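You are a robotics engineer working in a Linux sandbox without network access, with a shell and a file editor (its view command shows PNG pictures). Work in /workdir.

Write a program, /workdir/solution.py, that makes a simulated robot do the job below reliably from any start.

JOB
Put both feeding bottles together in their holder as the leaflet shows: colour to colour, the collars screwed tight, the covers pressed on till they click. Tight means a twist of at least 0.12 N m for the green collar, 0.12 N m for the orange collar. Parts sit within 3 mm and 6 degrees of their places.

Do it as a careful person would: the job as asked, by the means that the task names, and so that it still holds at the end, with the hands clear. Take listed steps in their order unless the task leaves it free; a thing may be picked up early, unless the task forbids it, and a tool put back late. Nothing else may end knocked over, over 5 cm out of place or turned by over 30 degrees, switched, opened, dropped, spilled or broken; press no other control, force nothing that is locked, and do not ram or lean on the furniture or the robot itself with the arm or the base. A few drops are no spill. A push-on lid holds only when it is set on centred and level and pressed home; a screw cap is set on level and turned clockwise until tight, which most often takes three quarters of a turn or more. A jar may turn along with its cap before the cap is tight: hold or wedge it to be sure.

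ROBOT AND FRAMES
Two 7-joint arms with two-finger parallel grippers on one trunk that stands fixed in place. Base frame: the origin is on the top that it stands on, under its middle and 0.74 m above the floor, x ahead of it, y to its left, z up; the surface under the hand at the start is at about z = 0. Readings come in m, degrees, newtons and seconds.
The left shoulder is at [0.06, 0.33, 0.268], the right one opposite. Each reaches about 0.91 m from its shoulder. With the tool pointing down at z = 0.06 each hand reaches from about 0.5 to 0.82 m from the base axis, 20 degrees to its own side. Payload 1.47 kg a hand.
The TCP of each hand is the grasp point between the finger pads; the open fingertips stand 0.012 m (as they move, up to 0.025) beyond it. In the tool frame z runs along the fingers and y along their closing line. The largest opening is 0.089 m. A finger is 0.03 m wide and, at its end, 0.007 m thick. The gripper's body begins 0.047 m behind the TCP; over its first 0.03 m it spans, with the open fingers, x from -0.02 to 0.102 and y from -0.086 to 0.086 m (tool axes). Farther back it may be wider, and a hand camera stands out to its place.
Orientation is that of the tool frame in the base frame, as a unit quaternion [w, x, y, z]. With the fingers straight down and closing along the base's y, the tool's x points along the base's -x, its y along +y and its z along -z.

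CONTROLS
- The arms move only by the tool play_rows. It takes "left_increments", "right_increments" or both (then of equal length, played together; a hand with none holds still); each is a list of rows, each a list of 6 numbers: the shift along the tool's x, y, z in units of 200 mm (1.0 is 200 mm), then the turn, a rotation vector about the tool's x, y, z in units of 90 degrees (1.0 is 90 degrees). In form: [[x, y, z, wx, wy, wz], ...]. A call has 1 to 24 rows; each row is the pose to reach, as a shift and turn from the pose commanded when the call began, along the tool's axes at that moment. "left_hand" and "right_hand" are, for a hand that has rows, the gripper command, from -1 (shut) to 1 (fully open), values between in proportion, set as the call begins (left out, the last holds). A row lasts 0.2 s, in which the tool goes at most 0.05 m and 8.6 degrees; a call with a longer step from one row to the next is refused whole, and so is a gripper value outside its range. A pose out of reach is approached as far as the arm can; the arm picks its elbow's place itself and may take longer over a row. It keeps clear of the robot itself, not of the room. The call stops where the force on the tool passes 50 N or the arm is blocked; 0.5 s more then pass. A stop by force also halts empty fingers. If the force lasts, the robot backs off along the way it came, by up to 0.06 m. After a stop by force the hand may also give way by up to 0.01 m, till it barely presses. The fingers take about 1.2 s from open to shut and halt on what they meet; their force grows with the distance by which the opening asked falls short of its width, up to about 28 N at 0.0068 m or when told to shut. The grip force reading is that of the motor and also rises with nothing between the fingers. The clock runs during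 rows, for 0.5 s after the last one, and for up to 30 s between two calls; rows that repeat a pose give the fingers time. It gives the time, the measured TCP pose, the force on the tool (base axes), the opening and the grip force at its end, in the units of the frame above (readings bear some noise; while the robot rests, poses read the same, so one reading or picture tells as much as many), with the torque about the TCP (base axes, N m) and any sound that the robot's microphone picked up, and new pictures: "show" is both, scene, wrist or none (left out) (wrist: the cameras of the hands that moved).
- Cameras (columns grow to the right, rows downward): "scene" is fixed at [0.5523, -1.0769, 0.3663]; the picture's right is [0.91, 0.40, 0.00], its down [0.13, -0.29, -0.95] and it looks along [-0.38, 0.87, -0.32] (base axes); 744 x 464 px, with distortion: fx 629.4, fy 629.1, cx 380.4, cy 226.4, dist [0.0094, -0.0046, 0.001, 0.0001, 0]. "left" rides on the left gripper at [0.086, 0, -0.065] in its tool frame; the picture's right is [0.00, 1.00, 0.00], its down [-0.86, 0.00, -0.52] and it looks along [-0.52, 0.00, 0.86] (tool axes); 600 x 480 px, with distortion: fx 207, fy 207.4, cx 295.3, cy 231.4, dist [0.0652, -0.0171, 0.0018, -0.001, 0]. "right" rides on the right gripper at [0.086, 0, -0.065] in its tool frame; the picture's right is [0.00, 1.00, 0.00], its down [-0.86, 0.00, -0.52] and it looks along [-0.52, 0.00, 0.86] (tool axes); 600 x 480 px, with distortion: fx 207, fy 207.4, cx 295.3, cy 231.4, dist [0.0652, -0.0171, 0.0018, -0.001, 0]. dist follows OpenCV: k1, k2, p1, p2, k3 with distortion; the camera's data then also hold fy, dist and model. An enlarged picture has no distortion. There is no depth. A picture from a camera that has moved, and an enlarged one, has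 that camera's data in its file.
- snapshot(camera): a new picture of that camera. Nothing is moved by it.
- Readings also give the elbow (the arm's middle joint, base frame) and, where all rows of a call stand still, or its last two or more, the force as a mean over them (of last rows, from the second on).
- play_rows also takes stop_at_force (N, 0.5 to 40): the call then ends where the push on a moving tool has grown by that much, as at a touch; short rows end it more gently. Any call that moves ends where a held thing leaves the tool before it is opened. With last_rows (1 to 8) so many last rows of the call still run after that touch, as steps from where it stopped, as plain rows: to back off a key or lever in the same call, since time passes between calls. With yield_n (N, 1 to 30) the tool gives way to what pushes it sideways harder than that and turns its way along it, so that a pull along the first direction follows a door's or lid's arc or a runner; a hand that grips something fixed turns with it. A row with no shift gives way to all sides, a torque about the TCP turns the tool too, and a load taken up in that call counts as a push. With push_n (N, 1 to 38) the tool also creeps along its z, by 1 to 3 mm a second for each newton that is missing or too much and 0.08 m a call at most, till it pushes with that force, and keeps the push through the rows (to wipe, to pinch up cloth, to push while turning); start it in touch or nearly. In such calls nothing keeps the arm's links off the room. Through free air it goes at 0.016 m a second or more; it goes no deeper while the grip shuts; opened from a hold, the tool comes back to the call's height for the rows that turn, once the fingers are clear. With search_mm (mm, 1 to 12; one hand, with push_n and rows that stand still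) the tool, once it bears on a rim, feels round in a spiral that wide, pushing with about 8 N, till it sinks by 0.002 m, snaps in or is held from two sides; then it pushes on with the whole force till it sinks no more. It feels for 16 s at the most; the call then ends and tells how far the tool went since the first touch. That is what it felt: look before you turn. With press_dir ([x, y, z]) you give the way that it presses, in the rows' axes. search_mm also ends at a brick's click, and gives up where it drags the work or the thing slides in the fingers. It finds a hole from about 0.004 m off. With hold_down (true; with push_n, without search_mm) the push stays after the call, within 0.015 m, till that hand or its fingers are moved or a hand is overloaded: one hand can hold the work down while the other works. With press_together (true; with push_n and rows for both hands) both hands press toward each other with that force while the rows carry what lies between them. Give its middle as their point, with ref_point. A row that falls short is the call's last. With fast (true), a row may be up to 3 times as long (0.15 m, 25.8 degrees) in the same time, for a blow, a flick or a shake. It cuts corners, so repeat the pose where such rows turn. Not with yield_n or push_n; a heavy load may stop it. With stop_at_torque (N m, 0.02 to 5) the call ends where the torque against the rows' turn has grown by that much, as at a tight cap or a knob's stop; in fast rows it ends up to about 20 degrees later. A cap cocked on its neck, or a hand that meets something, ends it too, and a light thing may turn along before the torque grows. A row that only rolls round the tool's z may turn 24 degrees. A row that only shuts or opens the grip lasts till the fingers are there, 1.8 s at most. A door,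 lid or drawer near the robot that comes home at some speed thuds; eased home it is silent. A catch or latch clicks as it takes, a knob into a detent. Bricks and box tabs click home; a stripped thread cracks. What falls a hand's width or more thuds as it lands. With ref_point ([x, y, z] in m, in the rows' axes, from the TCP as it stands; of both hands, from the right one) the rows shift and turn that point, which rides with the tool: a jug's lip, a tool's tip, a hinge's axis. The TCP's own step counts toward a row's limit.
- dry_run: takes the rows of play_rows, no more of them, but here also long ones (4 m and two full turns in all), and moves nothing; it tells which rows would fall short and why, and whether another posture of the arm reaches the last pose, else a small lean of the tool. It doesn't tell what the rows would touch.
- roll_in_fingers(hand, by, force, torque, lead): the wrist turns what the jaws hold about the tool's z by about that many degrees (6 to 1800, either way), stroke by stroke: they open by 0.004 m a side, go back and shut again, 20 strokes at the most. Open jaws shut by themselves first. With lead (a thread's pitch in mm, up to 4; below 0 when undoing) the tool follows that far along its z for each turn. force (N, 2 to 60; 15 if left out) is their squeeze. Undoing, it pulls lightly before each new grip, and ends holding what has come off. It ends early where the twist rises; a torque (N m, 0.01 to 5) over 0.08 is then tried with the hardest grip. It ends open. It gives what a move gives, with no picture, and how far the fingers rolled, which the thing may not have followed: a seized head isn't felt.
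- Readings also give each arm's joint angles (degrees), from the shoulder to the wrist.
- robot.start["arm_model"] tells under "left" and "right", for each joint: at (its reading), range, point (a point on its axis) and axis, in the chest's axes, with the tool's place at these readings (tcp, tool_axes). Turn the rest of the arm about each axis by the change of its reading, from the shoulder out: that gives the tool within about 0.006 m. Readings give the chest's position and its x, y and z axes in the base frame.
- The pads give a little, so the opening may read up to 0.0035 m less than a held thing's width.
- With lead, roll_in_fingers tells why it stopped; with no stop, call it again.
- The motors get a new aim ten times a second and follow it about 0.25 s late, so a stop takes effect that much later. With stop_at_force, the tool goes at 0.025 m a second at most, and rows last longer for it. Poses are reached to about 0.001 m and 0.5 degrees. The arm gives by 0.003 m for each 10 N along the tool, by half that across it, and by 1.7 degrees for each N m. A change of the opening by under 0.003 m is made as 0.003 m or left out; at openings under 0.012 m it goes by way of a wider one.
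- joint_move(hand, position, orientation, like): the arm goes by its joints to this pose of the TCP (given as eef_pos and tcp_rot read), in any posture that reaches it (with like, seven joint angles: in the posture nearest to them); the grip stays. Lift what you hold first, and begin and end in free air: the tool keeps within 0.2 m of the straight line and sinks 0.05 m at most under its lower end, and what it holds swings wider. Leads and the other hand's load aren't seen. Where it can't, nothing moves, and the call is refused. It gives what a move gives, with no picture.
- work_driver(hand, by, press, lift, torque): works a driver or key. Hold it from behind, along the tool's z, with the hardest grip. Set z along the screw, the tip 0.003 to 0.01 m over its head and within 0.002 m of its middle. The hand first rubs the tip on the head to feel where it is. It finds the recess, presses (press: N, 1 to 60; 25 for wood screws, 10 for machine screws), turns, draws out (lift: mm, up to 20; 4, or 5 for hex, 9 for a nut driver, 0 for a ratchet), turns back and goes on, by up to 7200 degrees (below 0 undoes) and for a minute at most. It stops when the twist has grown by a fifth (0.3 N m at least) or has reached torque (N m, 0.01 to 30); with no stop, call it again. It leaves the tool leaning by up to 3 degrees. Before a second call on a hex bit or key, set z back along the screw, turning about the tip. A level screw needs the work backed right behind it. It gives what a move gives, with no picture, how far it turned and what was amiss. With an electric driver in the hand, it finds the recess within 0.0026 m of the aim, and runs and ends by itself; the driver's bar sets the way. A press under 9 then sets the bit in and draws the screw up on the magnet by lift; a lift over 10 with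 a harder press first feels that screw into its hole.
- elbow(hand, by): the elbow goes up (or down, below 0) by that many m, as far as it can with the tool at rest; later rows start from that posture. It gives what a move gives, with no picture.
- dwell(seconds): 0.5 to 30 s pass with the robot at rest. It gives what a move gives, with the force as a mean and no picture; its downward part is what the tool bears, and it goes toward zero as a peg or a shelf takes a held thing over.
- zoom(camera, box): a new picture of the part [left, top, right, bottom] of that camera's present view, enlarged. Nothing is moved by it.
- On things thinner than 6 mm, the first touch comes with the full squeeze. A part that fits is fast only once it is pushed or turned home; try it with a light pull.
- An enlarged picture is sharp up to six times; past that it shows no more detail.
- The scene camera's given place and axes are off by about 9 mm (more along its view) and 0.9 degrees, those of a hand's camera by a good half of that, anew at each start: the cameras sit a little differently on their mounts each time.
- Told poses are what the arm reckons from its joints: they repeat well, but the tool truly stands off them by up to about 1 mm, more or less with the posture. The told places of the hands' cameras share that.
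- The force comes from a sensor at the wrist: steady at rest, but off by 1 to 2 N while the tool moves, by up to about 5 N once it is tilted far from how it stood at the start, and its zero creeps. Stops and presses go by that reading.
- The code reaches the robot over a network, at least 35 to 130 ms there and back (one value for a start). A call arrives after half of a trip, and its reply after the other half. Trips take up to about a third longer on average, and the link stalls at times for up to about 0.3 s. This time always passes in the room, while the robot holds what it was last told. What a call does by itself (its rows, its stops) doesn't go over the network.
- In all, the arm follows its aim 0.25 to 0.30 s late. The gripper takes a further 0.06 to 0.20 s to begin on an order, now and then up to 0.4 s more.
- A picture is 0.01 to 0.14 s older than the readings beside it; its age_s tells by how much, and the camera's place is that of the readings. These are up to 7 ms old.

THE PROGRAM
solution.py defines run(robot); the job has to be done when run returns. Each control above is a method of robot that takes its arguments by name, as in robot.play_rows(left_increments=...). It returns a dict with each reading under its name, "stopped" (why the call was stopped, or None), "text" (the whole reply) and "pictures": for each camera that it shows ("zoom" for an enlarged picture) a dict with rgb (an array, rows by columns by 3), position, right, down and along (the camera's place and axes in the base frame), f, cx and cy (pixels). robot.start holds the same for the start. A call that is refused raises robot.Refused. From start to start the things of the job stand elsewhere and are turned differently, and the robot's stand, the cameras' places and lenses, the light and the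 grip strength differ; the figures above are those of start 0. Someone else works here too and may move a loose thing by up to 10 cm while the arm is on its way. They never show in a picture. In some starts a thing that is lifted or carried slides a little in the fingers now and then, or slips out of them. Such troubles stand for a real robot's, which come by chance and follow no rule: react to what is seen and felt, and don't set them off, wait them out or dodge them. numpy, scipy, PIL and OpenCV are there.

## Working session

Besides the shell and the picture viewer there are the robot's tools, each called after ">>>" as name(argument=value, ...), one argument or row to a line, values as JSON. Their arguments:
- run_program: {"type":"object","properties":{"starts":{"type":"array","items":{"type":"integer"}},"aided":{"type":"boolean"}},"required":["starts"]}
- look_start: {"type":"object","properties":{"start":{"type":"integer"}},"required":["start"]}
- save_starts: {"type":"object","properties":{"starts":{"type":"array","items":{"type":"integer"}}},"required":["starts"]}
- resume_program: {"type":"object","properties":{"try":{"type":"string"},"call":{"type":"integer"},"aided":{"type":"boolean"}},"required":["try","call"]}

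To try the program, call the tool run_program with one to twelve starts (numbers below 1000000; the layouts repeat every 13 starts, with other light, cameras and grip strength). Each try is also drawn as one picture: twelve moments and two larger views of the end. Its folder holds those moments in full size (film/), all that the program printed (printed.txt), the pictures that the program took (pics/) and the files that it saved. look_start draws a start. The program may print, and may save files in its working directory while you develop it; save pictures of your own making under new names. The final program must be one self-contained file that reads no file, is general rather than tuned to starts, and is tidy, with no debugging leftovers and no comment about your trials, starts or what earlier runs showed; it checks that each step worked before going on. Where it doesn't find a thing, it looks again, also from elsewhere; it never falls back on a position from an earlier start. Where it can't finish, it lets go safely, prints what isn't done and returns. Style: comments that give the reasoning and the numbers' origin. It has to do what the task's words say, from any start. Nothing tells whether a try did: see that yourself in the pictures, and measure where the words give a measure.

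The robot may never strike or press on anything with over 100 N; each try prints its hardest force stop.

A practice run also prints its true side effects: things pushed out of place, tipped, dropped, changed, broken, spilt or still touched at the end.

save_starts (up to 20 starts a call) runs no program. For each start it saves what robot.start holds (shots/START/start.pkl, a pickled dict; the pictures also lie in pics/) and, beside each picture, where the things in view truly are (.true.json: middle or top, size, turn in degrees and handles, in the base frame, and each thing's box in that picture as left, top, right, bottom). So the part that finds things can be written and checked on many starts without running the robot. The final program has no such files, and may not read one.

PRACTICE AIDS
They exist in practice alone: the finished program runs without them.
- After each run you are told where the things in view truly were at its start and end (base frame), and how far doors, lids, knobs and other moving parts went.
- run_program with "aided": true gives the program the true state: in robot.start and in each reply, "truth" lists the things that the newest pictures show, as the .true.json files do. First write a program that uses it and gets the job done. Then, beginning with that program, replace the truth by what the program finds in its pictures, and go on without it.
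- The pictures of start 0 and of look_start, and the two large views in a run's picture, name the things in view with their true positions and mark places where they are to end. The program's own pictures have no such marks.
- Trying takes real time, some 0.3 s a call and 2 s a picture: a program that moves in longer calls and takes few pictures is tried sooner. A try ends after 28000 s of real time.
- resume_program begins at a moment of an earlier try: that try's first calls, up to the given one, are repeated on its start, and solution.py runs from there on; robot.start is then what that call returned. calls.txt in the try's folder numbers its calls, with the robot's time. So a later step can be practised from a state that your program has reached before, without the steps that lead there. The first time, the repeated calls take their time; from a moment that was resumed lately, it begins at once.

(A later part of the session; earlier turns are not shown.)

```bash
cd /workdir; cat src/g_handle.py src/h_fasten.py src/i_run.py
```

```text
# ---------------------------------------------------------------- picking and placing

def tipped(tilt):
    return pose_of(np.zeros(3), turn([0, tilt, 0]))


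class Handler(Scout):
    """Picks parts up, sets them down and sets them in their places."""

    def __init__(self, robot):
        super().__init__(robot)
        self.outline = None     # of the held part, as it looked when it was gripped
        self.exact = False      # whether the hold is known well enough to set the part in its place

    def seat_of(self, part):
        """Where the part is to go, and how far over that it waits for a look at what is below."""
        below = [other for other in self.room.stack(part.colour) if other is not part]
        top = max(other.position[2] + other.solid.height for other in below)
        # The camera has to see past the part in the hand.
        gap = {BOTTLES: 0.065, TEATS: 0.045}.get(part.kind, 0.03)
        return at_height(below[-1].position, part.kind.seat), top + gap - part.kind.seat

    def seat_hold(self, part, hold):
        """The hold at which the part is let go, counted from its seat."""
        if part.kind is VENTS:
            # Fingers round the flange must stop over the bottle's rim.
            lowest = part.kind.seat + apply(hold, hand_points(part.kind.width)[:12])[:, 2].min()
            return raised(hold, max(RIM + 0.002 - lowest, 0))
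        # A squeezed teat binds on the 10 mm boss of the vent tube; let go, it springs round and slides down.
        return raised(hold, 0.006) if part.kind is TEATS else hold

    def seat_yaw(self, part, hold, cramped):
        seat, wait = self.seat_of(part)
        but = self.room.stack(part.colour)[1:] + [part]
        return self.choose_yaw(seat, self.seat_hold(part, hold), wait, part.kind.width + 0.016, but, 0.004, cramped)

    def lower(self, pose, guarded, force):
        """Down to the pose, the last stretch slowly and ending at a touch. Returns how far it stayed above."""
        height = self.arm.pose()[2, 3] - pose[2, 3]
        if height > guarded + 0.005:
            self.arm.move([raised(pose, height - 0.005), raised(pose, guarded)], length=0.03)
        stopped = self.arm.play([pose], length=0.005, stop_at_force=force)["stopped"]
        if stopped and "force" not in stopped:
            raise Trouble(stopped)
        return self.arm.pose()[2, 3] - pose[2, 3]

    def look_in_hand(self):
        solid = self.held.solid
        middle = apply(self.arm.pose() @ np.linalg.inv(self.hold), solid.height / 2 * UP)
        return self.arm.look_closely(middle, max(2 * solid.radius, solid.height) + 0.035)

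    def close_on(self, part, width):
        """Grips the part where it is known to be."""
        kind = part.kind
        self.arm.grip(max(width, 0.0265) - kind.gives if kind.gives else 0)
        if not width - 0.007 < self.arm.opening < width + 0.008:
            raise Trouble(f"the fingers missed the {part}")
        self.held, part.pose = part, None

    def plan_pick(self, part):
        """How to take a standing part, as (hold, rise, yaw, opening, whether that hold also suits its seat)."""
        kind, second_best = part.kind, None
        for cramped, margin, slack in ((False, 0.005, 0.02), (False, 0.001, 0.01), (True, 0.001, 0.01)):
            # The part keeps its lean in the fingers, so the lean has to suit both ends of the way.
            for lean in LEANS:
                hold, opening = kind.hold(lean), 2 * part.solid.radius + slack
                rise = max(HOVER - part.position[2] - hold[2, 3], part.solid.height - kind.tips + 0.03)
                yaw = self.choose_yaw(part.position, hold, rise, opening, [part], margin, cramped)
                if yaw is not None:
                    if self.seat_yaw(part, hold, cramped) is not None:
                        return hold, rise, yaw, opening, True
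                    second_best = second_best or (hold, rise, yaw, opening, False)
        if second_best is None:
            raise Trouble(f"no way to take the {part}")
        return second_best

    def pick_standing(self, part):
        kind = part.kind
        hold, rise, yaw, opening, self.exact = self.plan_pick(part)
        self.travel(raised(hand_at(part.position, yaw, hold), rise), opening)
        self.measure(part)
        if self.lower(hand_at(part.position, yaw, hold), part.solid.height - kind.tips + 0.01, 6) > 0.002:
            raise Trouble(f"the fingers met something at the {part}")
        self.measure(part, 0.008)
        # Closing centres and squares the part between the pads; along them it stays where it was seen.
        standing = hand_at(part.position, yaw, np.eye(4))
        self.close_on(part, 2 * part.solid.radius if kind is not TEATS else 0.0265)
        self.hold = hold
        view = self.look_in_hand()
        seen = np.linalg.inv(standing) @ view.tool
        self.hold = pose_of(seen[:3, 3] * [1, 0, 1], turn([0, np.degrees(np.arcsin(-seen[2, 0])), 0]) @ DOWN)
        self.outline = Outline(view, part.solid, view.tool @ np.linalg.inv(self.hold))

    def check_hold(self):
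        """Sees whether the part has slid or swung in the fingers since it was gripped, and takes that in."""
        view, kind = self.look_in_hand(), self.held.kind
        pose = view.tool @ np.linalg.inv(self.hold)
        slides = np.arange(-0.002, 0.016, 0.00025)
        scores = edge_score([view], self.outline, pose, -slides[:, None] * UP)
        best = (scores - 5 * np.abs(slides)).argmax()
        # Between flat pads a part can only shift in their plane and swing about the line they close on.
        pivot, line = pose_of((kind.tips + 0.008) * UP), np.arange(-0.014, 0.0141, 0.001)
        shifts = np.array([(x, 0, z) for x in line for z in line]) @ pose[:3, :3].T
        tries = []
        for swing in range(-24, 25, 4):
            swung = pose @ pivot @ tipped(swing) @ np.linalg.inv(pivot)
            found = edge_score([view], self.outline, swung, shifts, 0.7 * MM) - 3 * np.linalg.norm(shifts, axis=1)
            tries.append((found.max() - abs(swing) / 300, pose_of(shifts[found.argmax()]) @ swung))
        free = fit_edges([view], self.outline, max(tries, key=lambda item: item[0])[1], [0.003, 0.001, 0.003, 1, 4, 0])
        free_score = edge_score([view], self.outline, free)[0]
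        if max(free_score, scores[best]) < SEEN / 2:
            raise Trouble(f"the {self.held} is not in the fingers as it was")
        if scores[best] > 0.8 * free_score:
            self.hold = raised(self.hold, slides[best] * (abs(slides[best]) > 0.0006))
        else:
            self.hold = np.linalg.inv(free) @ view.tool
            # One picture fixes a long part's pose well enough, but not a short one's.
            self.exact = kind in (BOTTLES, VENTS)
        return slides[best], scores[best], difference(pose, free), free_score

    def put(self, part):
        """Sets the held part in its place and lets go."""
        kind = part.kind
        yaw = self.seat_yaw(part, self.hold, False)
        yaw = self.seat_yaw(part, self.hold, True) if yaw is None else yaw
        if yaw is None:
            self.exact = False
            return
        seat, wait = self.seat_of(part)
        self.travel(raised(hand_at(seat, yaw, self.hold), wait))
        self.check_stack(part.colour)
        self.check_hold()
        if not self.exact:
            return
        seat = self.seat_of(part)[0]
        goal = hand_at(seat, yaw, self.seat_hold(part, self.hold))
        try:
            self.insert(kind, goal)
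        except Dropped:
            # So near its seat, a part that leaves the fingers has most likely just arrived early.
            if self.arm.pose()[2, 3] > goal[2, 3] + 0.02:
                raise
        self.let_go(0.016, part.solid.height - kind.tips + 0.02)
        part.pose, part.placed, part.turned = pose_of(seat), True, 0
        self.check_stack(part.colour)
        part.left_at = None

    def insert(self, kind, goal):
        """Lowers the held part until it is caught so that it can be let go."""
        # The slow stretch begins a little over where the part first comes close to what is below.
        guarded = {BOTTLES: 0.036, VENTS: 0.02, TEATS: 0.012, COLLARS: 0.02, COVERS: 0.015}[kind]
        short = self.lower(raised(goal, -0.0005), guarded, 5)
        if short > 0.0035 and kind in (BOTTLES, COLLARS, COVERS):
            # These fit with half a millimetre to spare, so the hand may have to feel its way in.
            self.arm.push_down(8 if kind is BOTTLES else 5, search_mm=4)
            short = self.arm.pose()[2, 3] - goal[2, 3]
        # The short parts cannot fall off from here, and a teat drawn back would pull the vent tube along.
        if short > 0.012 and kind in (BOTTLES, VENTS):
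            self.arm.lift(self.seat_of(self.held)[1] - short)
            self.exact = kind is VENTS
            raise Trouble(f"the {self.held} caught {short / MM:.0f} mm above its seat")

    def let_go(self, wider, rise):
        part = self.held
        part.left_at = apply(self.arm.pose() @ np.linalg.inv(self.hold), part.kind.anchors[-1] * UP)
        self.arm.grip(min(max(self.arm.opening, 0.0265) + wider, OPEN))
        self.held, part.astray = None, True
        self.arm.lift(max(rise, 0.04))

    # ------------------------------------------------------------ parts that have fallen over

    def resting(self, part, hold, tilt):
        """The hold's pose over a spot of table on which the part, so tilted, just touches; None if the hand cannot."""
        lowest = apply(tipped(tilt), part.solid.skin)[:, 2].min()
        pose = raised(tipped(tilt) @ hold, -lowest)
        lift = max(0.003 - apply(pose, hand_points(2 * part.solid.radius + 0.02))[:, 2].min(), 0)
        # Beyond 60 degrees of lean the wrist comes down among the things on the table.
        return raised(pose, lift) if lift < 0.008 and -pose[2, 2] > 0.49 else None

    def standing_up(self, part, hold):
        """The pose for setting the part on its foot, as nearly upright as the hold allows, or None."""
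        tilts = sorted(range(-part.kind.topples, part.kind.topples + 1, 2), key=abs) if part.kind is not VENTS else ()
        return next((pose for pose in (self.resting(part, hold, tilt) for tilt in tilts) if pose is not None), None)

    def lying_down(self, part, hold):
        poses = [self.resting(part, hold, sign * part.kind.lying) for sign in (-1, 1)]
        return next((pose for pose in poses if pose is not None), None)

    def grasps_of_fallen(self, part, pose):
        """Ways to take a part that lies so, best first, as (cost, tool pose, hold, whether it can be righted)."""
        kind, tilt, side = part.kind, tilt_of(pose), bearing(pose[:3, 2])
        if tilt > 172:
            frames = [(yaw, 180, 0) for yaw in range(0, 360, 20)]
        else:
            # The pads close across the axis. Taken askew, a part turns between them as they close.
            frames = [(side + back + skew, sign * tilt, abs(skew)) for back, sign in ((0, 1), (180, -1))
                      for skew in (0, 15, -15, 30, -30)]
        waist, grasps = apply(pose, kind.waist * UP), []
        for yaw, signed, skew in frames:
            frame = pose_of(waist, turn(yaw * UP)) @ tipped(signed) @ pose_of(-kind.waist * UP)
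            for lean in range(-48, 43, 6):
                hold = kind.hold(lean - signed) if tilt < 30 else kind.side_hold(lean - signed)
                lowest = apply(frame @ hold, hand_points(2 * part.solid.radius)[:12])[:, 2].min()
                if lowest < -0.002:
                    continue
                tool = raised(frame @ hold, max(0.003 - lowest, 0))
                hold = np.linalg.inv(frame) @ tool
                rights = 0 <= lean - signed <= 52 if kind is VENTS else self.standing_up(part, hold) is not None
                if rights or self.lying_down(part, hold) is not None:
                    cost = self.cost_of(tool, 0.1, 2 * part.solid.radius + 0.014, waist, [part], 0.002)
                    if cost is not None:
                        # A hold that stands the part up with little tilt left is worth a stronger lean.
                        steep = max(abs(wrap(lean - signed)) - 36, 0) / 12 if rights else 10
                        grasps.append((cost + abs(lean) / 30 + skew / 10 + steep, tool, hold, rights))
        return sorted(grasps, key=lambda grasp: grasp[0])

    def pick_fallen(self, part):
        grasps = self.grasps_of_fallen(part, part.pose)
        righting, plain = ([grasp for grasp in grasps if grasp[3] == wanted] for wanted in (True, False))
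        for _, tool, hold, rights in righting[:25] + plain[:40]:
            if self.can_reach(tool, 0.1):
                break
        else:
            raise Trouble(f"no way to take the fallen {part}")
        self.travel(raised(tool, 0.1), 2 * part.solid.radius + 0.014)
        if self.lower(tool, 2 * part.solid.radius + 0.005, 6) > 0.005:
            raise Trouble(f"the fingers met something at the fallen {part}")
        self.hold = hold @ np.linalg.inv(tool) @ self.arm.pose()
        self.close_on(part, 0.0265 if part.kind is TEATS and tilt_of(part.pose) < 30 else 2 * part.solid.radius)
        # A vent tube cannot stand, so it goes from here straight into its bottle.
        self.exact = rights and part.kind is VENTS
        if self.exact:
            view = self.look_in_hand()
            pose = fit_edges([view], part.solid, view.tool @ np.linalg.inv(self.hold), [0.003, 0.003, 0.003, 3, 3, 0])
            self.hold, self.outline = np.linalg.inv(pose) @ view.tool, Outline(view, part.solid, pose)

    def free_spots(self):
        """Bare spots of table where the arm moves freely, the roomy and near ones first."""
        bare = self.survey.likeness([("table", 0, 0, 44, 1)], 0)
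        spots = []
        for spot in (BASE + r * heading(a) for r in np.arange(0.22, 0.56, 0.04) for a in range(-48, 100, 8)):
            cell = tuple(np.round((spot[:2] - GRID[0, 0]) / CELL).astype(int))
            room = self.room.clearance(np.array([spot + 0.1 * UP, spot]))
            if bare[cell] > 0.85 and room > 0.045:
                spots.append((apart(spot, self.arm.pose()[:3, 3]) - 3 * min(room, 0.11), spot))
        return [spot for _, spot in sorted(spots, key=lambda item: item[0])]

    def set_down(self, part):
        """Stands the held part on a free spot; where the hold does not allow that, lays it there ready for it."""
        pose = self.standing_up(part, self.hold)
        stands = pose is not None
        pose = pose if stands else self.lying_down(part, self.hold)
        if pose is None:
            raise Trouble(f"the {part} cannot be set down as it is held")
        pose = pose_of(-at_height(apply(pose @ np.linalg.inv(self.hold), part.solid.height / 2 * UP), 0)) @ pose
        opening, options = 2 * part.solid.radius + 0.02, []
        for rank, spot in enumerate(self.free_spots()[:12]):
            for yaw in bearing(spot - BASE) + np.arange(-120, 121, 30):
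                tool = hand_at(spot, yaw, pose)
                cost = self.cost_of(tool, 0.1, opening, spot, [], 0.01)
                if cost is not None and self.room.clearance(apply(tool @ np.linalg.inv(self.hold), part.solid.skin)) > 0.02:
                    options.append((cost + rank / 10, tool))
        for _, tool in sorted(options, key=lambda option: option[0])[:30]:
            if self.can_reach(tool, 0.1) and (stands or any(
                    grasp[3] and self.can_reach(grasp[1], 0.1)
                    for grasp in self.grasps_of_fallen(part, tool @ np.linalg.inv(self.hold))[:3])):
                break
        else:
            raise Trouble(f"no free spot for the {part}")
        self.travel(raised(tool, 0.035))
        self.lower(raised(tool, -0.002), 0.02, 4)
        self.let_go(0.024, 0.1)


# ---------------------------------------------------------------- screwing and pressing

TIGHT = 0.16            # N m: the 0.12 asked for, and a margin for the sensor
MOST_TWIST = 0.3        # a stroke ends here, to spare the thread


class Fitter(Handler):
    """Fastens the parts that have been set on."""

    def choose_sweep(self, collar, opening):
        """A hold on the collar, and the yaws between which the hand can turn it in one stroke."""
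        position, but = at_height(collar.position, COLLAR_TIGHT), self.room.stack(collar.colour)
        side, options = bearing(position - BASE), []
        for lean in LEANS[:5]:
            poses = {twist: hand_at(position, side + twist, COLLARS.hold(lean)) for twist in range(-120, 121, 10)}
            free = [twist for twist, pose in poses.items()
                    if self.room.clearance(self.swept([pose, raised(pose, 0.05)], opening), but) > 0.008]
            for first, span in ((first, span) for first in free for span in (160, 120, 90, 60, 40)):
                twists = range(first, first - span - 1, -10)
                if all(twist in free for twist in twists):
                    cramped = any(is_cramped(poses[twist]) for twist in twists)
                    merit = span - abs(2 * first - span) / 4 - 3 * lean - 150 * cramped
                    options.append((merit, lean, side + first, span, [poses[twist] for twist in twists[::2]]))
        for _, lean, first, span, poses in sorted(options, key=lambda option: -option[0])[:60]:
            way = self.route(raised(poses[0], 0.06))
            if way is not None and self.arm.reaches(way + poses):
                return COLLARS.hold(lean), first, first - span
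        raise Trouble(f"no room to turn the {collar}")

    def twist(self, axis):
        """The wrist's torque about the upright line through that point; clockwise turning makes it positive."""
        state = self.arm.state
        return state["right_wrist_torque"][2] + np.cross(self.arm.pose()[:3, 3] - axis, state["right_ft_force"])[2]

    def stroke(self, axis, angle, push, opening):
        """Grips the collar, turns it clockwise while pressing it down, and lets go. Returns angle and twist."""
        self.arm.grip(0)
        start = self.arm.pose()
        about, count = pose_of(at_height(axis, 0)), min(int(np.ceil(angle / (8 if angle > 45 else 4))), 22)
        poses = [about @ pose_of(np.zeros(3), turn(-angle * i / count * UP)) @ np.linalg.inv(about) @ start
                 for i in range(1, count + 1)]
        # Still rows come first, so that the push has built up when the turn begins.
        reply = self.arm.push_down(push, [start] * min(24 - count, 6) + poses, stop_at_torque=MOST_TWIST)
        turned, loaded = -wrap(bearing(self.arm.pose()[:3, 0]) - bearing(start[:3, 0])), self.twist(axis)
        self.arm.grip(opening)
        # After a stop the arm slackens at once, so the reading no longer shows the twist.
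        return turned, MOST_TWIST if "torque grew" in (reply["stopped"] or "") else loaded - self.twist(axis)

    def screw(self, collar):
        """Only friction in the socket holds the bottle: 0.012 to 0.016 N m for each newton that presses it down."""
        opening = 2 * COLLAR.radius + 0.014
        hold, first, last = self.choose_sweep(collar, opening)
        self.travel(raised(hand_at(collar.position, first, hold), 0.06), opening)
        self.check_stack(collar.colour)
        if self.lower(hand_at(collar.position, first, hold), 0.03, 6) > 0.002:
            raise Trouble(f"the fingers met something at the {collar}")
        # 7 N holds the bottle against the free thread's 0.03 N m; the last strokes need more.
        for push in [7] * 24 + [14, 17, 20, 14, 20]:
            left = THREAD_TURNS + 10 - collar.turned
            if push == 7 and left < 5:
                continue
            turned, twist = self.stroke(collar.position, min(first - last, left if push == 7 else 40), push, opening)
            collar.turned += turned
            foot = max(COLLARS.seat - THREAD_PITCH * collar.turned / 360, COLLAR_TIGHT)
            collar.pose = pose_of(at_height(collar.position, foot))
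            if twist > TIGHT:
                break
            # The arm gave by 0.3 mm a newton, and its aim is still that much too deep.
            now, place = bearing(self.arm.pose()[:3, 0]), collar.position + 0.0003 * push * UP
            yaws = np.linspace(now, now + wrap(first - now), int(abs(wrap(first - now)) / 15) + 2)[1:]
            stopped = self.arm.play([hand_at(place, yaw, hold) for yaw in yaws], 0.07, 16, fast=True)["stopped"]
            if stopped:
                raise Trouble(stopped)
        self.arm.lift(0.065)
        if twist <= TIGHT:
            raise Trouble(f"the {collar} does not get tight")
        collar.pose = pose_of(at_height(collar.position, COLLAR_TIGHT))
        self.check_stack(collar.colour)
        collar.fastened = True

    def press(self, cover):
        """Presses on the cover's flat top with the shut fingertips: a grip on its sides would slide."""
        but = self.room.stack(cover.colour)
        for cramped, lean in ((cramped, lean) for cramped in (False, True) for lean in LEANS):
            # A leaning hand touches with the fingertips' low corner.
            corner = pose_of([-0.013 * bool(lean), 0, -fingertip(0)])
            hold = pose_of(COVER.height * UP, turn([0, lean, 0]) @ DOWN) @ corner
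            yaw = self.choose_yaw(cover.position, hold, 0.04, 0, but, 0.004, cramped)
            if yaw is not None:
                break
        else:
            raise Trouble(f"no way to press the {cover}")
        self.travel(raised(hand_at(cover.position, yaw, hold), 0.04), 0)
        self.check_stack(cover.colour)
        clicks = self.arm.clicks
        self.lower(raised(hand_at(cover.position, yaw, hold), -0.001), 0.008, 4)
        self.arm.push_down(30)
        self.arm.lift(0.055)
        if self.arm.clicks == clicks:
            raise Trouble(f"the {cover} did not click")
        cover.pose, cover.fastened = pose_of(at_height(cover.position, COVER_HOME)), True
        self.check_stack(cover.colour)


# ---------------------------------------------------------------- the job

class Job(Fitter):
    def prepare(self):
        """Finds the things and calibrates the camera, looking again from elsewhere if need be."""
        self.park_left_arm()
        for attempt in range(4):
            try:
                self.look_round(12 * attempt)
                collars = [self.room.parts[COLLARS, colour] for colour in COLOURS]
                collars = [collar for collar in collars if collar.pose is not None]
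                if not collars or self.room.parts[SOCKETS, "green"].pose is None:
                    raise Trouble("the holder or the collars are not to be seen")
                # The hand can circle the collar that is farthest from the arm's foot best.
                return self.calibrate_camera(max(collars, key=lambda collar: apart(collar.position, BASE)))
            except Trouble as trouble:
                last = trouble
        raise last

    def advance(self, part):
        """Does the next thing that brings the part nearer to being done."""
        if self.held:
            return self.put(part) if self.held is part and self.exact else self.set_down(self.held)
        if part.placed:
            return self.screw(part) if part.kind is COLLARS else self.press(part)
        if part.left_at is not None:
            point, part.left_at = part.left_at, None
            if not self.inspect(part, point):
                raise Trouble(f"the {part} is not where it was let go")
        if part.pose is None:
            self.search_for(part)
        seat = self.seat_of(part)[0]
        if tilt_of(part.pose) > 0:
            self.pick_fallen(part)
        elif apart(part.position, seat) < 0.003 and abs(part.position[2] - seat[2]) < 0.003:
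            part.pose, part.placed = pose_of(at_height(part.position, seat[2])), True
        else:
            self.pick_standing(part)

    def recover(self, part, trouble, count):
        """Gets the hand clear after a step went wrong, and looks at how things stand now."""
        if self.held and (isinstance(trouble, Dropped) or self.arm.opening < self.held.kind.width - 0.008):
            self.held.astray, self.held = True, None
        if not self.held:
            self.arm.grip(min(max(self.arm.opening, 2 * part.solid.radius + 0.014), OPEN))
            if not part.placed and count > 1:
                part.astray = True
            if part.astray and not part.placed:
                part.pose = None
        elif not self.exact and count < 3:
            return
        if part.left_at is None:
            self.look_round(10 * (count % 3))

    def due(self, colours):
        """The first part in the leaflet's order that is not done, or None."""
        parts = (self.room.parts[kind, colour] for kind in STEPS for colour in colours)
        return next((part for part in parts if not part.done), None)

    def work(self):
        colours, troubles, trouble = list(COLOURS), {}, None
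        for _ in range(200):
            part = self.due(colours)
            if part is None:
                break
            try:
                if trouble is not None:
                    failed, trouble = trouble, None
                    self.recover(part, failed, troubles.get(part, 0))
                else:
                    self.advance(part)
            except Trouble as new:
                trouble, troubles[part] = new, troubles.get(part, 0) + 1
                if troubles[part] > 10:
                    print(f"Giving up on the {part}: {trouble}.")
                    colours.remove(part.colour)


def run(robot):
    job = Job(robot)
    job.prepare()
    job.work()
    job.go_home()
```

```bash
cd /workdir; cat dev/debug.py dev/ed.py dev/tr.sh; ls dev; cat dev/x1.py; cat dev/show.py; cat dev/shape.py
```

```text
# ======== development wrapper (not in the final file)
import pickle, time, traceback
LOG = []; TXT = []; N = dict(call=0, pic=0, truth=[], depth=0)
np.set_printoptions(precision=1, suppress=True, linewidth=200)
def say(*a): TXT.append(' '.join(str(x) for x in a))
def true_near(p, kind=None):
    c = [(np.linalg.norm(np.array([*t['centre'][:2], t['foot_top_z'][0]]) - p), i) for i, t in enumerate(N['truth'])
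         if kind is None or t['name'].endswith(kind.name.replace('socket', 'holder'))]
    return N['truth'][min(c)[1]] if c else None
def true_off(p, kind):
    t = true_near(p, kind)
    if t is None: return ''
    q = np.array([*t['centre'][:2], t['foot_top_z'][0]])
    if kind is SOCKETS: q = min((q + g * 0.055 * heading(t['yaw']) for g in (-1, 1)), key=lambda x: apart(x, p))
    return f"err={(p - q) * 1e3} tilt={t['tilt']}"
_call = Arm.call
def call(self, control, **k):
    N['call'] += 1
    try: r = _call(self, control, **k)
    except Dropped:
        say(f"    #{N['call']} t={self.state['clock']} DROP at p={self.pose()[:3,3]*1e3} w={self.opening*1e3:.1f} heard={self.state.get('heard')}"); raise
    if r.get('truth'): N['truth'] = r['truth']
    for c in r.get('pictures', {}).values(): N['pic'] += 1; c['n'] = N['pic']
    if control not in ('dry_run', 'zoom', 'snapshot'):
        p = self.pose(); o = {a: (np.round(b, 2).tolist() if a != 'right_increments' else len(b)) for a, b in k.items() if a in ('right_increments', 'right_hand', 'push_n', 'stop_at_force', 'yield_n', 'search_mm')}
        ex = [l[:110] for l in r['text'].split('\n') if not l.startswith(('left_', 'right_', 'clock', 'chest')) and 'joints allow' not in l]
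        say(f"    #{N['call']} t={r['clock']} {list(o.values())} p={p[:3,3]*1e3} tw={wrap(bearing(p[:3,0])-bearing(p[:3,3]-BASE)):.0f} ln={180-tilt_of(p):.1f} F={r['right_ft_force']} T={r['right_wrist_torque'][2]} w={r['right_width']*1e3:.1f} g={r['right_grip_force']}", ex or '', r.get('heard') or '')
    elif control == 'dry_run' and 'fall short' in r['text']: say(f"    #{N['call']} dry:", r['text'][r['text'].find('fall short'):][10:130])
    return r
Arm.call = call
_vi = View.__init__
def vi(self, picture, error, opening): _vi(self, picture, error, opening); self.n = picture.get('n')
View.__init__ = vi
def vrec(v): return dict(n=v.n, error=v.error, opening=v.opening, call=N['call'], truth=N['truth'])
_fs = fit_standing
def fit_standing(views, solid, position, reach, hidden=None):
    q, s = _fs(views, solid, position, reach, hidden); N['fit'] = (views, position, q, s); return q, s
def wrap_method(name, after=None):
    f = getattr(Job, name)
    def g(self, *a, **k):
        if after is None: say(f"{name} {' '.join(str(x) for x in a if isinstance(x, (Part, str)))} #{N['call']}")
        r = None
        try:
            r = f(self, *a, **k); return r
        except Trouble as t:
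            if not getattr(t, 'said', 0): say('  TROUBLE', t); t.said = 1
            raise
        finally:
            if after: after(self, r, *a)
    setattr(Job, name, g)
def a_measure(self, r, part, *a):
    views, p0, q, s = N['fit']
    if views[0].n != N['pic']: return
    say(f"  measure {part} pic{views[0].n} moved={(q-p0)[:2]*1e3} score={s:.2f}", true_off(q, part.kind))
    LOG.append(dict(vrec(views[0]), what='measure', kind=part.kind.name, colour=part.colour, placed=part.placed, p0=p0, q=q, score=s))
def true_in_tool(self, tag):
    p = self.arm.pose(); t = true_near((p @ np.linalg.inv(self.hold))[:3, 3], self.held.kind)
    return f"{tag} true-mine middle (tool) {apply(np.linalg.inv(p), np.array(t['centre'])) * 1e3 - apply(np.linalg.inv(self.hold), self.held.solid.height / 2 * UP) * 1e3} tilt {t['tilt']}" if t else ''
def a_hand(self, r):
    if r is None: return
    say(f"  hold pic{N['pic']} slide={r[0]*1e3:.1f} s={r[1]:.2f} free={r[2][0]*1e3} {r[2][1]} s={r[3]:.2f} exact={self.exact}", true_in_tool(self, ''))
_fa = fit_any_pose
def fit_any_pose(views, solid, anchors, point, hidden=None):
    t0 = time.process_time(); r = _fa(views, solid, anchors, point, hidden); N['any'] = (views, point, r, time.process_time() - t0); return r
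def a_inspect(self, r, part, point):
    if r is None: return
    views, _, (pose, s), dt = N['any']
    if pose is None: return say('  inspect: nothing')
    mid = apply(pose, part.solid.height / 2 * UP); t = true_near(mid, part.kind)
    say(f"  inspect {part} pics{[v.n for v in views]} at {point*1e3} -> mid {mid*1e3} tilt {tilt_of(pose):.0f} to {bearing(pose[:3,2]):.0f} s={s:.2f} {dt:.0f}s", f"true {np.array(t['centre'])*1e3} tilt {t['tilt']}" if t else '')
    for v in views: LOG.append(dict(vrec(v), what='inspect', kind=part.kind.name, colour=part.colour, point=point, fit=pose, score=s, others=[(o.kind.name, o.pose) for o in self.room.standing([part])], leaflet=self.room.leaflet))
def a_find(self, r, views):
    say('  found', [f"{p.kind.name[:3]}{p.colour[0]} {np.round(p.position[:2]*1e3).astype(int).tolist()}" for p in self.room.standing() if not p.placed or p.kind is SOCKETS], 'missing', [str(m) for m in self.room.parts.values() if m.pose is None])
    LOG.append(dict(what='survey', views=[vrec(v) for v in views], parts=[(o.kind.name, o.colour, o.pose, o.placed) for o in self.room.parts.values()]))
def a_cal(self, r, c): say('  camera', self.arm.camera_error[:3, 3] * 1e3, np.round(difference(np.eye(4), self.arm.camera_error)[1], 2).tolist())
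for n_, a_ in (('measure', a_measure), ('check_hold', a_hand), ('inspect', a_inspect), ('find_all', a_find), ('calibrate_camera', a_cal)): wrap_method(n_, a_)
for n_ in ('pick_standing', 'pick_fallen', 'put', 'set_down', 'screw', 'press', 'look_round', 'search_for'): wrap_method(n_)
class Stop(BaseException): pass
STATES = {}
def dump_state(job):
    return dict(parts={(k.name, c): {a: b for a, b in vars(p).items() if a not in ('kind', 'solid')} for (k, c), p in job.room.parts.items()},
                leaflet=job.room.leaflet, pegs=job.room.pegs, error=job.arm.camera_error, lens={a: b for a, b in job.arm.lens.items() if a != 'rgb'},
                held=job.held and (job.held.kind.name, job.held.colour), hold=job.hold, exact=job.exact, outline=job.outline and dict(vars(job.outline)))
def load_state(robot, path, call):
    st = pickle.loads(pickle.load(open(path + '/states.pkl', 'rb'))[call]); lens = dict(st['lens'], rgb=np.zeros((480, 600, 3), np.uint8))
    robot.start.setdefault('pictures', {}).setdefault('right', lens)
    job = Job(robot); job.arm.lens = lens; job.arm.camera_error = st['error']; job.room.leaflet = st['leaflet']; job.room.pegs = st['pegs']
    for (k, c), p in job.room.parts.items():
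        vars(p).update(st['parts'][k.name, c])
        if st['held'] == (k.name, c): job.held = p
    job.hold, job.exact = st['hold'], st['exact']
    if st['outline']: job.outline = Outline.__new__(Outline); vars(job.outline).update(st['outline'])
    if 'right_eef_pos' not in robot.start: job.arm.call('dwell', seconds=0.5)
    return job
_adv = Job.advance
def advance(self, part):
    STATES[N['call']] = pickle.dumps(dump_state(self)); flush()
    if sum('TROUBLE' in l for l in TXT) > DEV.get('troubles', 4): raise Stop('troubles')
    if DEV.get('until') and DEV['until'](self, part): raise Stop('until')
    if DEV.get('hook') and DEV['hook'](self, part): return
    return _adv(self, part)
Job.advance = advance
_rec = Job.recover
def recover(self, part, trouble, count):
    if not getattr(trouble, 'said', 0): say('  TROUBLE', trouble)
    if sum('TROUBLE' in l for l in TXT) > DEV.get('troubles', 4): raise Stop('troubles')
    return _rec(self, part, trouble, count)
Job.recover = recover
_stroke = Job.stroke
def stroke(self, *a):
    r = _stroke(self, *a); say(f"  stroke push={a[2]} turned={r[0]:.0f} twist={r[1]:.3f}"); N['twist'] = N.get('twist', []) + [round(r[1], 2)] * bool(r[1] > 0.12); return r
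Job.stroke = stroke
def flush():
    open('log.txt', 'w').write('\n'.join(TXT) + '\n'); pickle.dump(LOG, open('log.pkl', 'wb')); pickle.dump(STATES, open('states.pkl', 'wb'))
_run = run
def run(robot):
    import resource
    t0 = time.process_time()
    try:
        if DEV.get('resume'):
            N['call'] = DEV['resume'][1]; job = load_state(robot, '/workdir/runs/' + DEV['resume'][0], DEV['resume'][1])
            if DEV.get('survey'): job.look_round()
            job.work()
        else: _run(robot)
    except (Exception, Stop) as e:
        say(traceback.format_exc()[-900:]); print('EXC', repr(e)[:200])
    tr = [l.replace('the ', '').replace(' of ', ' ') for l in TXT if 'TROUBLE' in l]
    print(f"calls {N['call']} pics {N['pic']} cpu {time.process_time()-t0:.0f}s {resource.getrusage(0).ru_maxrss>>10}MB twists {[float(t) for t in N.get('twist', [])]} troubles:", [l[10:80] for l in tr][:8])
    flush()
DEV = {}
def sub(path, old, new):
    path = '/workdir/src/' + [f for f in __import__('os').listdir('/workdir/src') if f.startswith(path)][0] if len(path) == 1 else path
    s = open(path).read(); assert s.count(old) == 1, (path, old[:60], s.count(old)); open(path, 'w').write(s.replace(old, new))
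def between(path, start, end, new):
    path = '/workdir/src/' + [f for f in __import__('os').listdir('/workdir/src') if f.startswith(path)][0] if len(path) == 1 else path
    s = open(path).read(); a = s.index(start); b = s.index(end, a) if end else len(s); open(path, 'w').write(s[:a] + new + s[b:])
#!/bin/bash
# context round the troubles of a run
grep -v "dry:" /workdir/runs/$1/log.txt | grep -vE "^    #[0-9]+ t=[0-9.]+ \[[0-9]+, 1.0\]" | sed -e 's/; the commanded pose.*//' -e 's/the force on the tool changed by as much as was asked/touch/' -e 's/ (right hand)//' | cut -c1-${4:-190} | grep -B${2:-7} -A${3:-6} TROUBLE
build.sh
cal1.py
col1.py
debug.py
draw.py
e1.py
e2.py
e3.py
e4.py
e5.py
e6.py
e7.py
e8.py
ed.py
lib0.py
mont.py
pics.py
shape.py
show.py
side.py
t1.py
t2.py
tr.sh
x1.py
def exp(self, part):
    if not self.held: return
    arm = self.arm
    yaw = self.seat_yaw(part, self.hold, False); seat, wait = self.seat_of(part)
    self.travel(raised(hand_at(seat, yaw, self.hold), wait))
    self.check_stack(part.colour); self.check_hold()
    seat = self.seat_of(part)[0]; goal = hand_at(seat, yaw, self.hold)
    for mode, off in (('y', (0, 0)), ('y', (2, 0)), ('y', (-2, 0)), ('y', (0, 2)), ('y', (0, -2)), ('s', (2.5, 0)), ('s', (-2.5, 0)), ('s', (0, 2.5)), ('s', (0, -2.5))):
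        g = pose_of(np.r_[off, 0] * MM) @ goal
        say('EXP', mode, off, 'goal', g[:3, 3] * 1e3)
        arm.play([raised(g, 0.034)], length=0.02)
        if mode == 'y':
            arm.play([raised(g, 0.002)], length=0.004, yield_n=1.5, stop_at_force=15)
        else:
            arm.play([raised(g, 0.002)], length=0.005, stop_at_force=6)
            if arm.pose()[2, 3] > g[2, 3] + 0.01:
                r = arm.call('play_rows', right_increments=[[0] * 6] * 10, push_n=8, search_mm=4, press_dir=(-arm.pose()[2, :3]).tolist()); say(r['text'].split('\n')[0])
        arm.play([raised(arm.pose(), g[2, 3] + 0.036 - arm.pose()[2, 3])], length=0.02)
    raise Stop('exp')
import sys,glob,pickle,numpy as np,cv2
sys.path.insert(0,'/workdir/dev')
from draw import *; from pics import load; from mont import mont
S=load_src()
def files(run): return sorted([f for f in glob.glob(f'/workdir/runs/{run}/pics/*.png') if not f.split('/')[-1].startswith('000')],key=lambda f:int(f.split('/')[-1].split('_')[0]))
def view(run,e): return S.View(load(files(run)[e['n']-1]),e['error'],e['opening'])
def log(run): return pickle.load(open(f'/workdir/runs/{run}/log.pkl','rb'))
def part(e):
    p=S.Part([k for k in (S.SOCKETS,*S.STEPS) if k.name==e['kind']][0],e['colour']); p.placed=e.get('placed',False); return p
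def drawn(run,n):
    es=[e for e in log(run) if e.get('n')==n]
    if not es: return cv2.imread(files(run)[n-1])
    e=es[-1]; return overlay(S,view(run,e),part(e).visible_solid,S.pose_of(e['q']) if e['what']=='measure' else e['fit'])
if __name__=='__main__':
    cols,scale=int(sys.argv[1]),float(sys.argv[2]); ims=[];L=[]
    for a in sys.argv[3:]:
        if 'start' in a: run=a
        else: ims.append(drawn(run,int(a))); L.append(run[9:]+':'+a)
    mont(ims,cols,'/workdir/out/m1.png',scale,L)
import sys,glob,numpy as np
sys.path.insert(0,'/workdir/dev')
from show import *
from scipy.optimize import least_squares
np.set_printoptions(precision=1,suppress=True,linewidth=200)
kind=sys.argv[1]; runs=[r.split('/')[-1] for p in sys.argv[2:] for r in glob.glob('/workdir/runs/'+p)]
E=[(view(r,e),e) for r in runs for e in log(r) if e['what']=='measure' and e['kind']==kind and e['score']>0.35]
so=part(E[0][1]).solid; P=so.profile.copy(); R=so.rings.copy(); print(len(E),'views')
for it in range(4):
    cur=S.Solid(P*1e3,R*1e3,so.above*1e3); A=[];b=[];W=[]; nv=len(P)+len(R)
    for k,(v,e) in enumerate(E):
        sol=cur.upper(part(e).visible_solid.above*1e3); pose=S.fit_edges([v],sol,S.pose_of(e['q']),[.002,.002,0,0,0,0])
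        pts,pix,nor,w=S.match_edges(v,sol,pose,0.0012 if it<2 else 0.0007); sc=v.pixels_per_metre(e['q'])
        f=lambda d:((v.project(S.apply(pose,pts+d))-pix)*nor).sum(1)/sc
        r0=f(0); rad=S.unit(pts*[1,1,0]); J=[(f(d*1e-4)-r0)/1e-4 for d in (rad,S.UP,np.array([1,0,0]),np.array([0,1,0]))]
        rz=np.c_[np.hypot(pts[:,0],pts[:,1]),pts[:,2]]
        for i,q in enumerate(rz):
            row=np.zeros(2*nv+2*len(E)); wt=np.zeros(nv); dr=np.linalg.norm(R-q,axis=1) if len(R) else [1]; dp=np.linalg.norm(P-q,axis=1)
            if dp.min()<1e-6: wt[dp.argmin()]=1
            elif min(dr)<1e-6: wt[len(P)+np.argmin(dr)]=1
            else:
                j=np.searchsorted(P[:,1],q[1])-1; s=(q[1]-P[j,1])/(P[j+1,1]-P[j,1]); wt[j]=1-s; wt[j+1]=s
            row[:nv]=wt*J[0][i]; row[nv:2*nv]=wt*J[1][i]; row[2*nv+2*k]=J[2][i]; row[2*nv+2*k+1]=J[3][i]
            A.append(row); b.append(-r0[i]); W.append(w[i])
    A,b,W=map(np.array,(A,b,W)); x=np.zeros(A.shape[1])
    for _ in range(8):
        ww=W/(1+((A@x-b)/0.0002)**2); reg=np.r_[np.full(nv,3.),np.full(nv,3.),np.full(2*len(E),1.)]; reg[nv]=1e5
        x=np.linalg.solve(A.T@(A*ww[:,None])+np.diag(reg),A.T@(ww*b))
    d=np.c_[x[:nv],x[nv:2*nv]]; same=[(i,j) for i in range(len(R)) for j in range(len(P)) if np.allclose(R[i],P[j])]
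    P=P+d[:len(P)]; R=R+d[len(P):]
    for i,j in same: R[i]=P[j]
    for j in range(1,len(P)): P[j,1]=max(P[j,1],P[j-1,1]+1e-4)
print('rest',np.median(abs(A@x-b))*1e3,np.percentile(abs(A@x-b),80)*1e3); print([tuple(np.round(p*1e3,1).tolist()) for p in P],[tuple(np.round(p*1e3,1).tolist()) for p in R])
```

```bash
cd /workdir; dev/tr.sh 025_start41 6 3 230; echo ======; dev/tr.sh 025_start40 10 3 200 | head -70
```

```text
    #119 t=127.0 [9, 0.24] p=[  57.4 -209.   149.5] tw=0 ln=26.2 F=[-0.4, 0.3, 0.0] T=0.06 w=54.9 g=0.0  
  measure teat of the green bottle pic36 moved=[ 0.5 -0. ] score=0.76 err=[-0.6 -0.5  0. ] tilt=0
    #121 t=128.6 [4] p=[  56.7 -210.    80.3] tw=0 ln=25.9 F=[-0.3, 0.1, 0.1] T=0.05 w=54.9 g=0.0  
    #122 t=131.3 [10, 6] p=[  56.8 -209.2   32.8] tw=-0 ln=26.0 F=[0.0, -0.3, -0.1] T=0.03 w=54.9 g=0.1  
  measure teat of the green bottle pic37 moved=[ 0.2 -0.7] score=0.62 err=[-0.5 -1.2  0. ] tilt=0
    #124 t=133.5 DROP at p=[  56.7 -209.2   33.1] w=24.9 heard=None
  TROUBLE the part slipped out of the fingers
    #125 t=134.9 [1, 0.1] p=[  56.7 -209.3   33.1] tw=-0 ln=26.0 F=[0.1, -0.3, -0.2] T=0.03 w=48.7 g=0.0  
look_round  #125
    #126 t=137.0 [7] p=[  56.8 -209.4  339.7] tw=-0 ln=25.8 F=[0.0, 0.1, -0.2] T=0.02 w=48.7 g=0.0  
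--
    #140 t=151.7 [4, 0.24] p=[  58.  -210.9  150.3] tw=0 ln=26.1 F=[-0.1, 0.0, 0.0] T=0.04 w=54.9 g=0.1  
  measure teat of the green bottle pic43 moved=[-1.4  0.8] score=0.76 err=[-0.8 -0.4  0. ] tilt=0
    #142 t=153.3 [4] p=[  56.2 -209.5   79.8] tw=-1 ln=26.1 F=[0.1, -0.6, -0.3] T=0.03 w=54.9 g=0.1  
    #143 t=156.3 [10, 6] p=[  56.2 -208.8   33.9] tw=-0 ln=26.0 F=[-0.3, -0.1, -0.1] T=0.05 w=54.9 g=0.0  
  measure teat of the green bottle pic44 moved=[ 0.2 -0.5] score=0.61 err=[-0.7 -0.9  0. ] tilt=0
    #145 t=158.8 DROP at p=[  56.3 -208.9   33.9] w=32.5 heard=None
  TROUBLE the part slipped out of the fingers
    #146 t=160.2 [1, 0.1] p=[  56.3 -208.9   33.8] tw=-0 ln=26.0 F=[-0.3, -0.2, -0.1] T=0.06 w=49.3 g=0.1  
look_round  #146
    #147 t=162.3 [7] p=[  56.4 -209.4  339.8] tw=-0 ln=25.7 F=[-0.5, -0.1, -0.4] T=0.05 w=49.3 g=0.0  
======
    #242 t=315.9 [16, 14] p=[ 293.4 -337.4  135.2] tw=68 ln=0.3 F=[0.6, 0.1, 1.7] T=0.0 w=45.5 g=26.9 ['stopped in row 10: the torque grew by the amount asked
    #243 t=317.1 [1, 0.35] p=[ 293.5 -337.3  135.2] tw=68 ln=0.1 F=[0.1, -0.1, 0.0] T=0.0 w=59.5 g=0.0  
  stroke push=14 turned=12 twist=0.300
    #244 t=318.4 [3] p=[ 293.6 -337.   199.8] tw=68 ln=0.2 F=[0.2, -0.1, 0.0] T=0.0 w=59.5 g=0.1  
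  measure orange collar pic63 moved=[ 0.  -0.7] score=0.53 err=[-0.7  0.8  0. ] tilt=0
pick_standing green cover #245
    #248 t=321.5 [10, 0.56] p=[ 169.3 -111.4  150.4] tw=-0 ln=0.4 F=[0.4, -0.1, 0.1] T=0.0 w=69.7 g=0.1  
  measure green cover pic64 moved=[ 1.2 -1.4] score=0.67 err=[-0.9  0.2  0. ] tilt=0
    #250 t=323.1 [4] p=[ 173.2 -111.7   79.3] tw=1 ln=0.2 F=[0.2, -0.1, 0.3] T=-0.01 w=69.7 g=0.1  
    #251 t=326.1 [11, 6] p=[ 171.9 -111.3   26.4] tw=0 ln=0.4 F=[0.3, 0.5, 0.4] T=0.0 w=69.7 g=0.0  
  TROUBLE the green cover is not where it was
  measure green cover pic65 moved=[ 7.2 -4.7] score=0.08 err=[12.3 52.5  0. ] tilt=0
    #253 t=327.1 [1, 0.57] p=[ 171.9 -111.6   26.3] tw=0 ln=0.4 F=[0.2, 0.0, 0.1] T=-0.01 w=69.7 g=0.0  
look_round  #253
--
  measure green cover pic76 moved=[1.1 0.2] score=0.47 err=[0.4 0.4 1. ] tilt=0
press green cover #283
    #285 t=362.8 [2, -1.0] p=[ 200.2 -280.2  237.8] tw=-0 ln=0.2 F=[0.3, -0.2, -0.1] T=-0.01 w=0.0 g=22.6  
  measure green cover pic77 moved=[-0.7 -0.1] score=0.45 err=[-0.3  0.3  1. ] tilt=0
    #287 t=364.0 [2] p=[ 199.9 -280.6  205.3] tw=-0 ln=0.3 F=[0.3, -0.1, 0.1] T=0.0 w=0.0 g=22.1  
    #288 t=365.0 [2, 4] p=[ 200.4 -280.7  197.8] tw=0 ln=0.3 F=[0.0, -0.3, 1.1] T=0.0 w=0.0 g=21.9  
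    #289 t=368.0 [12, 30] p=[ 201.7 -279.7  195.8] tw=-0 ln=0.6 F=[-2.4, -1.3, 28.9] T=-0.01 w=0.0 g=22.6 ['heard: snap'] snap
    #290 t=369.2 [3] p=[ 200.2 -281.7  235.4] tw=0 ln=0.3 F=[0.3, -0.2, 0.0] T=0.01 w=0.0 g=22.2  
  measure green cover pic78 moved=[4. 1.] score=0.36 err=[2.7 1.3 0. ] tilt=0
  measure green bottle pic79 moved=[0.4 0.3] score=0.35 err=[-0.9  0.6  0. ] tilt=0
  TROUBLE the green cover does not sit right
    #293 t=371.2 [1, 0.43] p=[ 200.4 -281.6  235.5] tw=0 ln=0.3 F=[0.2, 0.0, 0.2] T=0.0 w=63.7 g=0.1  
look_round  #293
    #294 t=372.4 [3] p=[ 200.7 -281.6  340. ] tw=0 ln=0.3 F=[0.1, -0.2, -0.1] T=0.0 w=63.7 g=0.0  
    #295 t=374.9 [] p=[ 386.4 -481.9  359.9] tw=-0 ln=0.1 F=[0.1, -0.1, 0.1] T=0.0 w=63.7 g=0.0  
  found ['socg [200, -280]', 'soco [293, -338]', 'covo [533, -491]'] missing ['green cover']
pick_standing orange cover #305
  TROUBLE no way to take the orange cover
    #453 t=404.2 [1, 0.99] p=[ -67.9 -176.5  219.7] tw=0 ln=0.0 F=[0.3, 0.0, 0.2] T=-0.01 w=88.4 g=0.0  
look_round  #453
    #454 t=405.4 [3] p=[ -68.6 -175.7  340.3] tw=0 ln=0.2 F=[0.2, -0.2, -0.1] T=-0.01 w=88.4 g=0.1  
```

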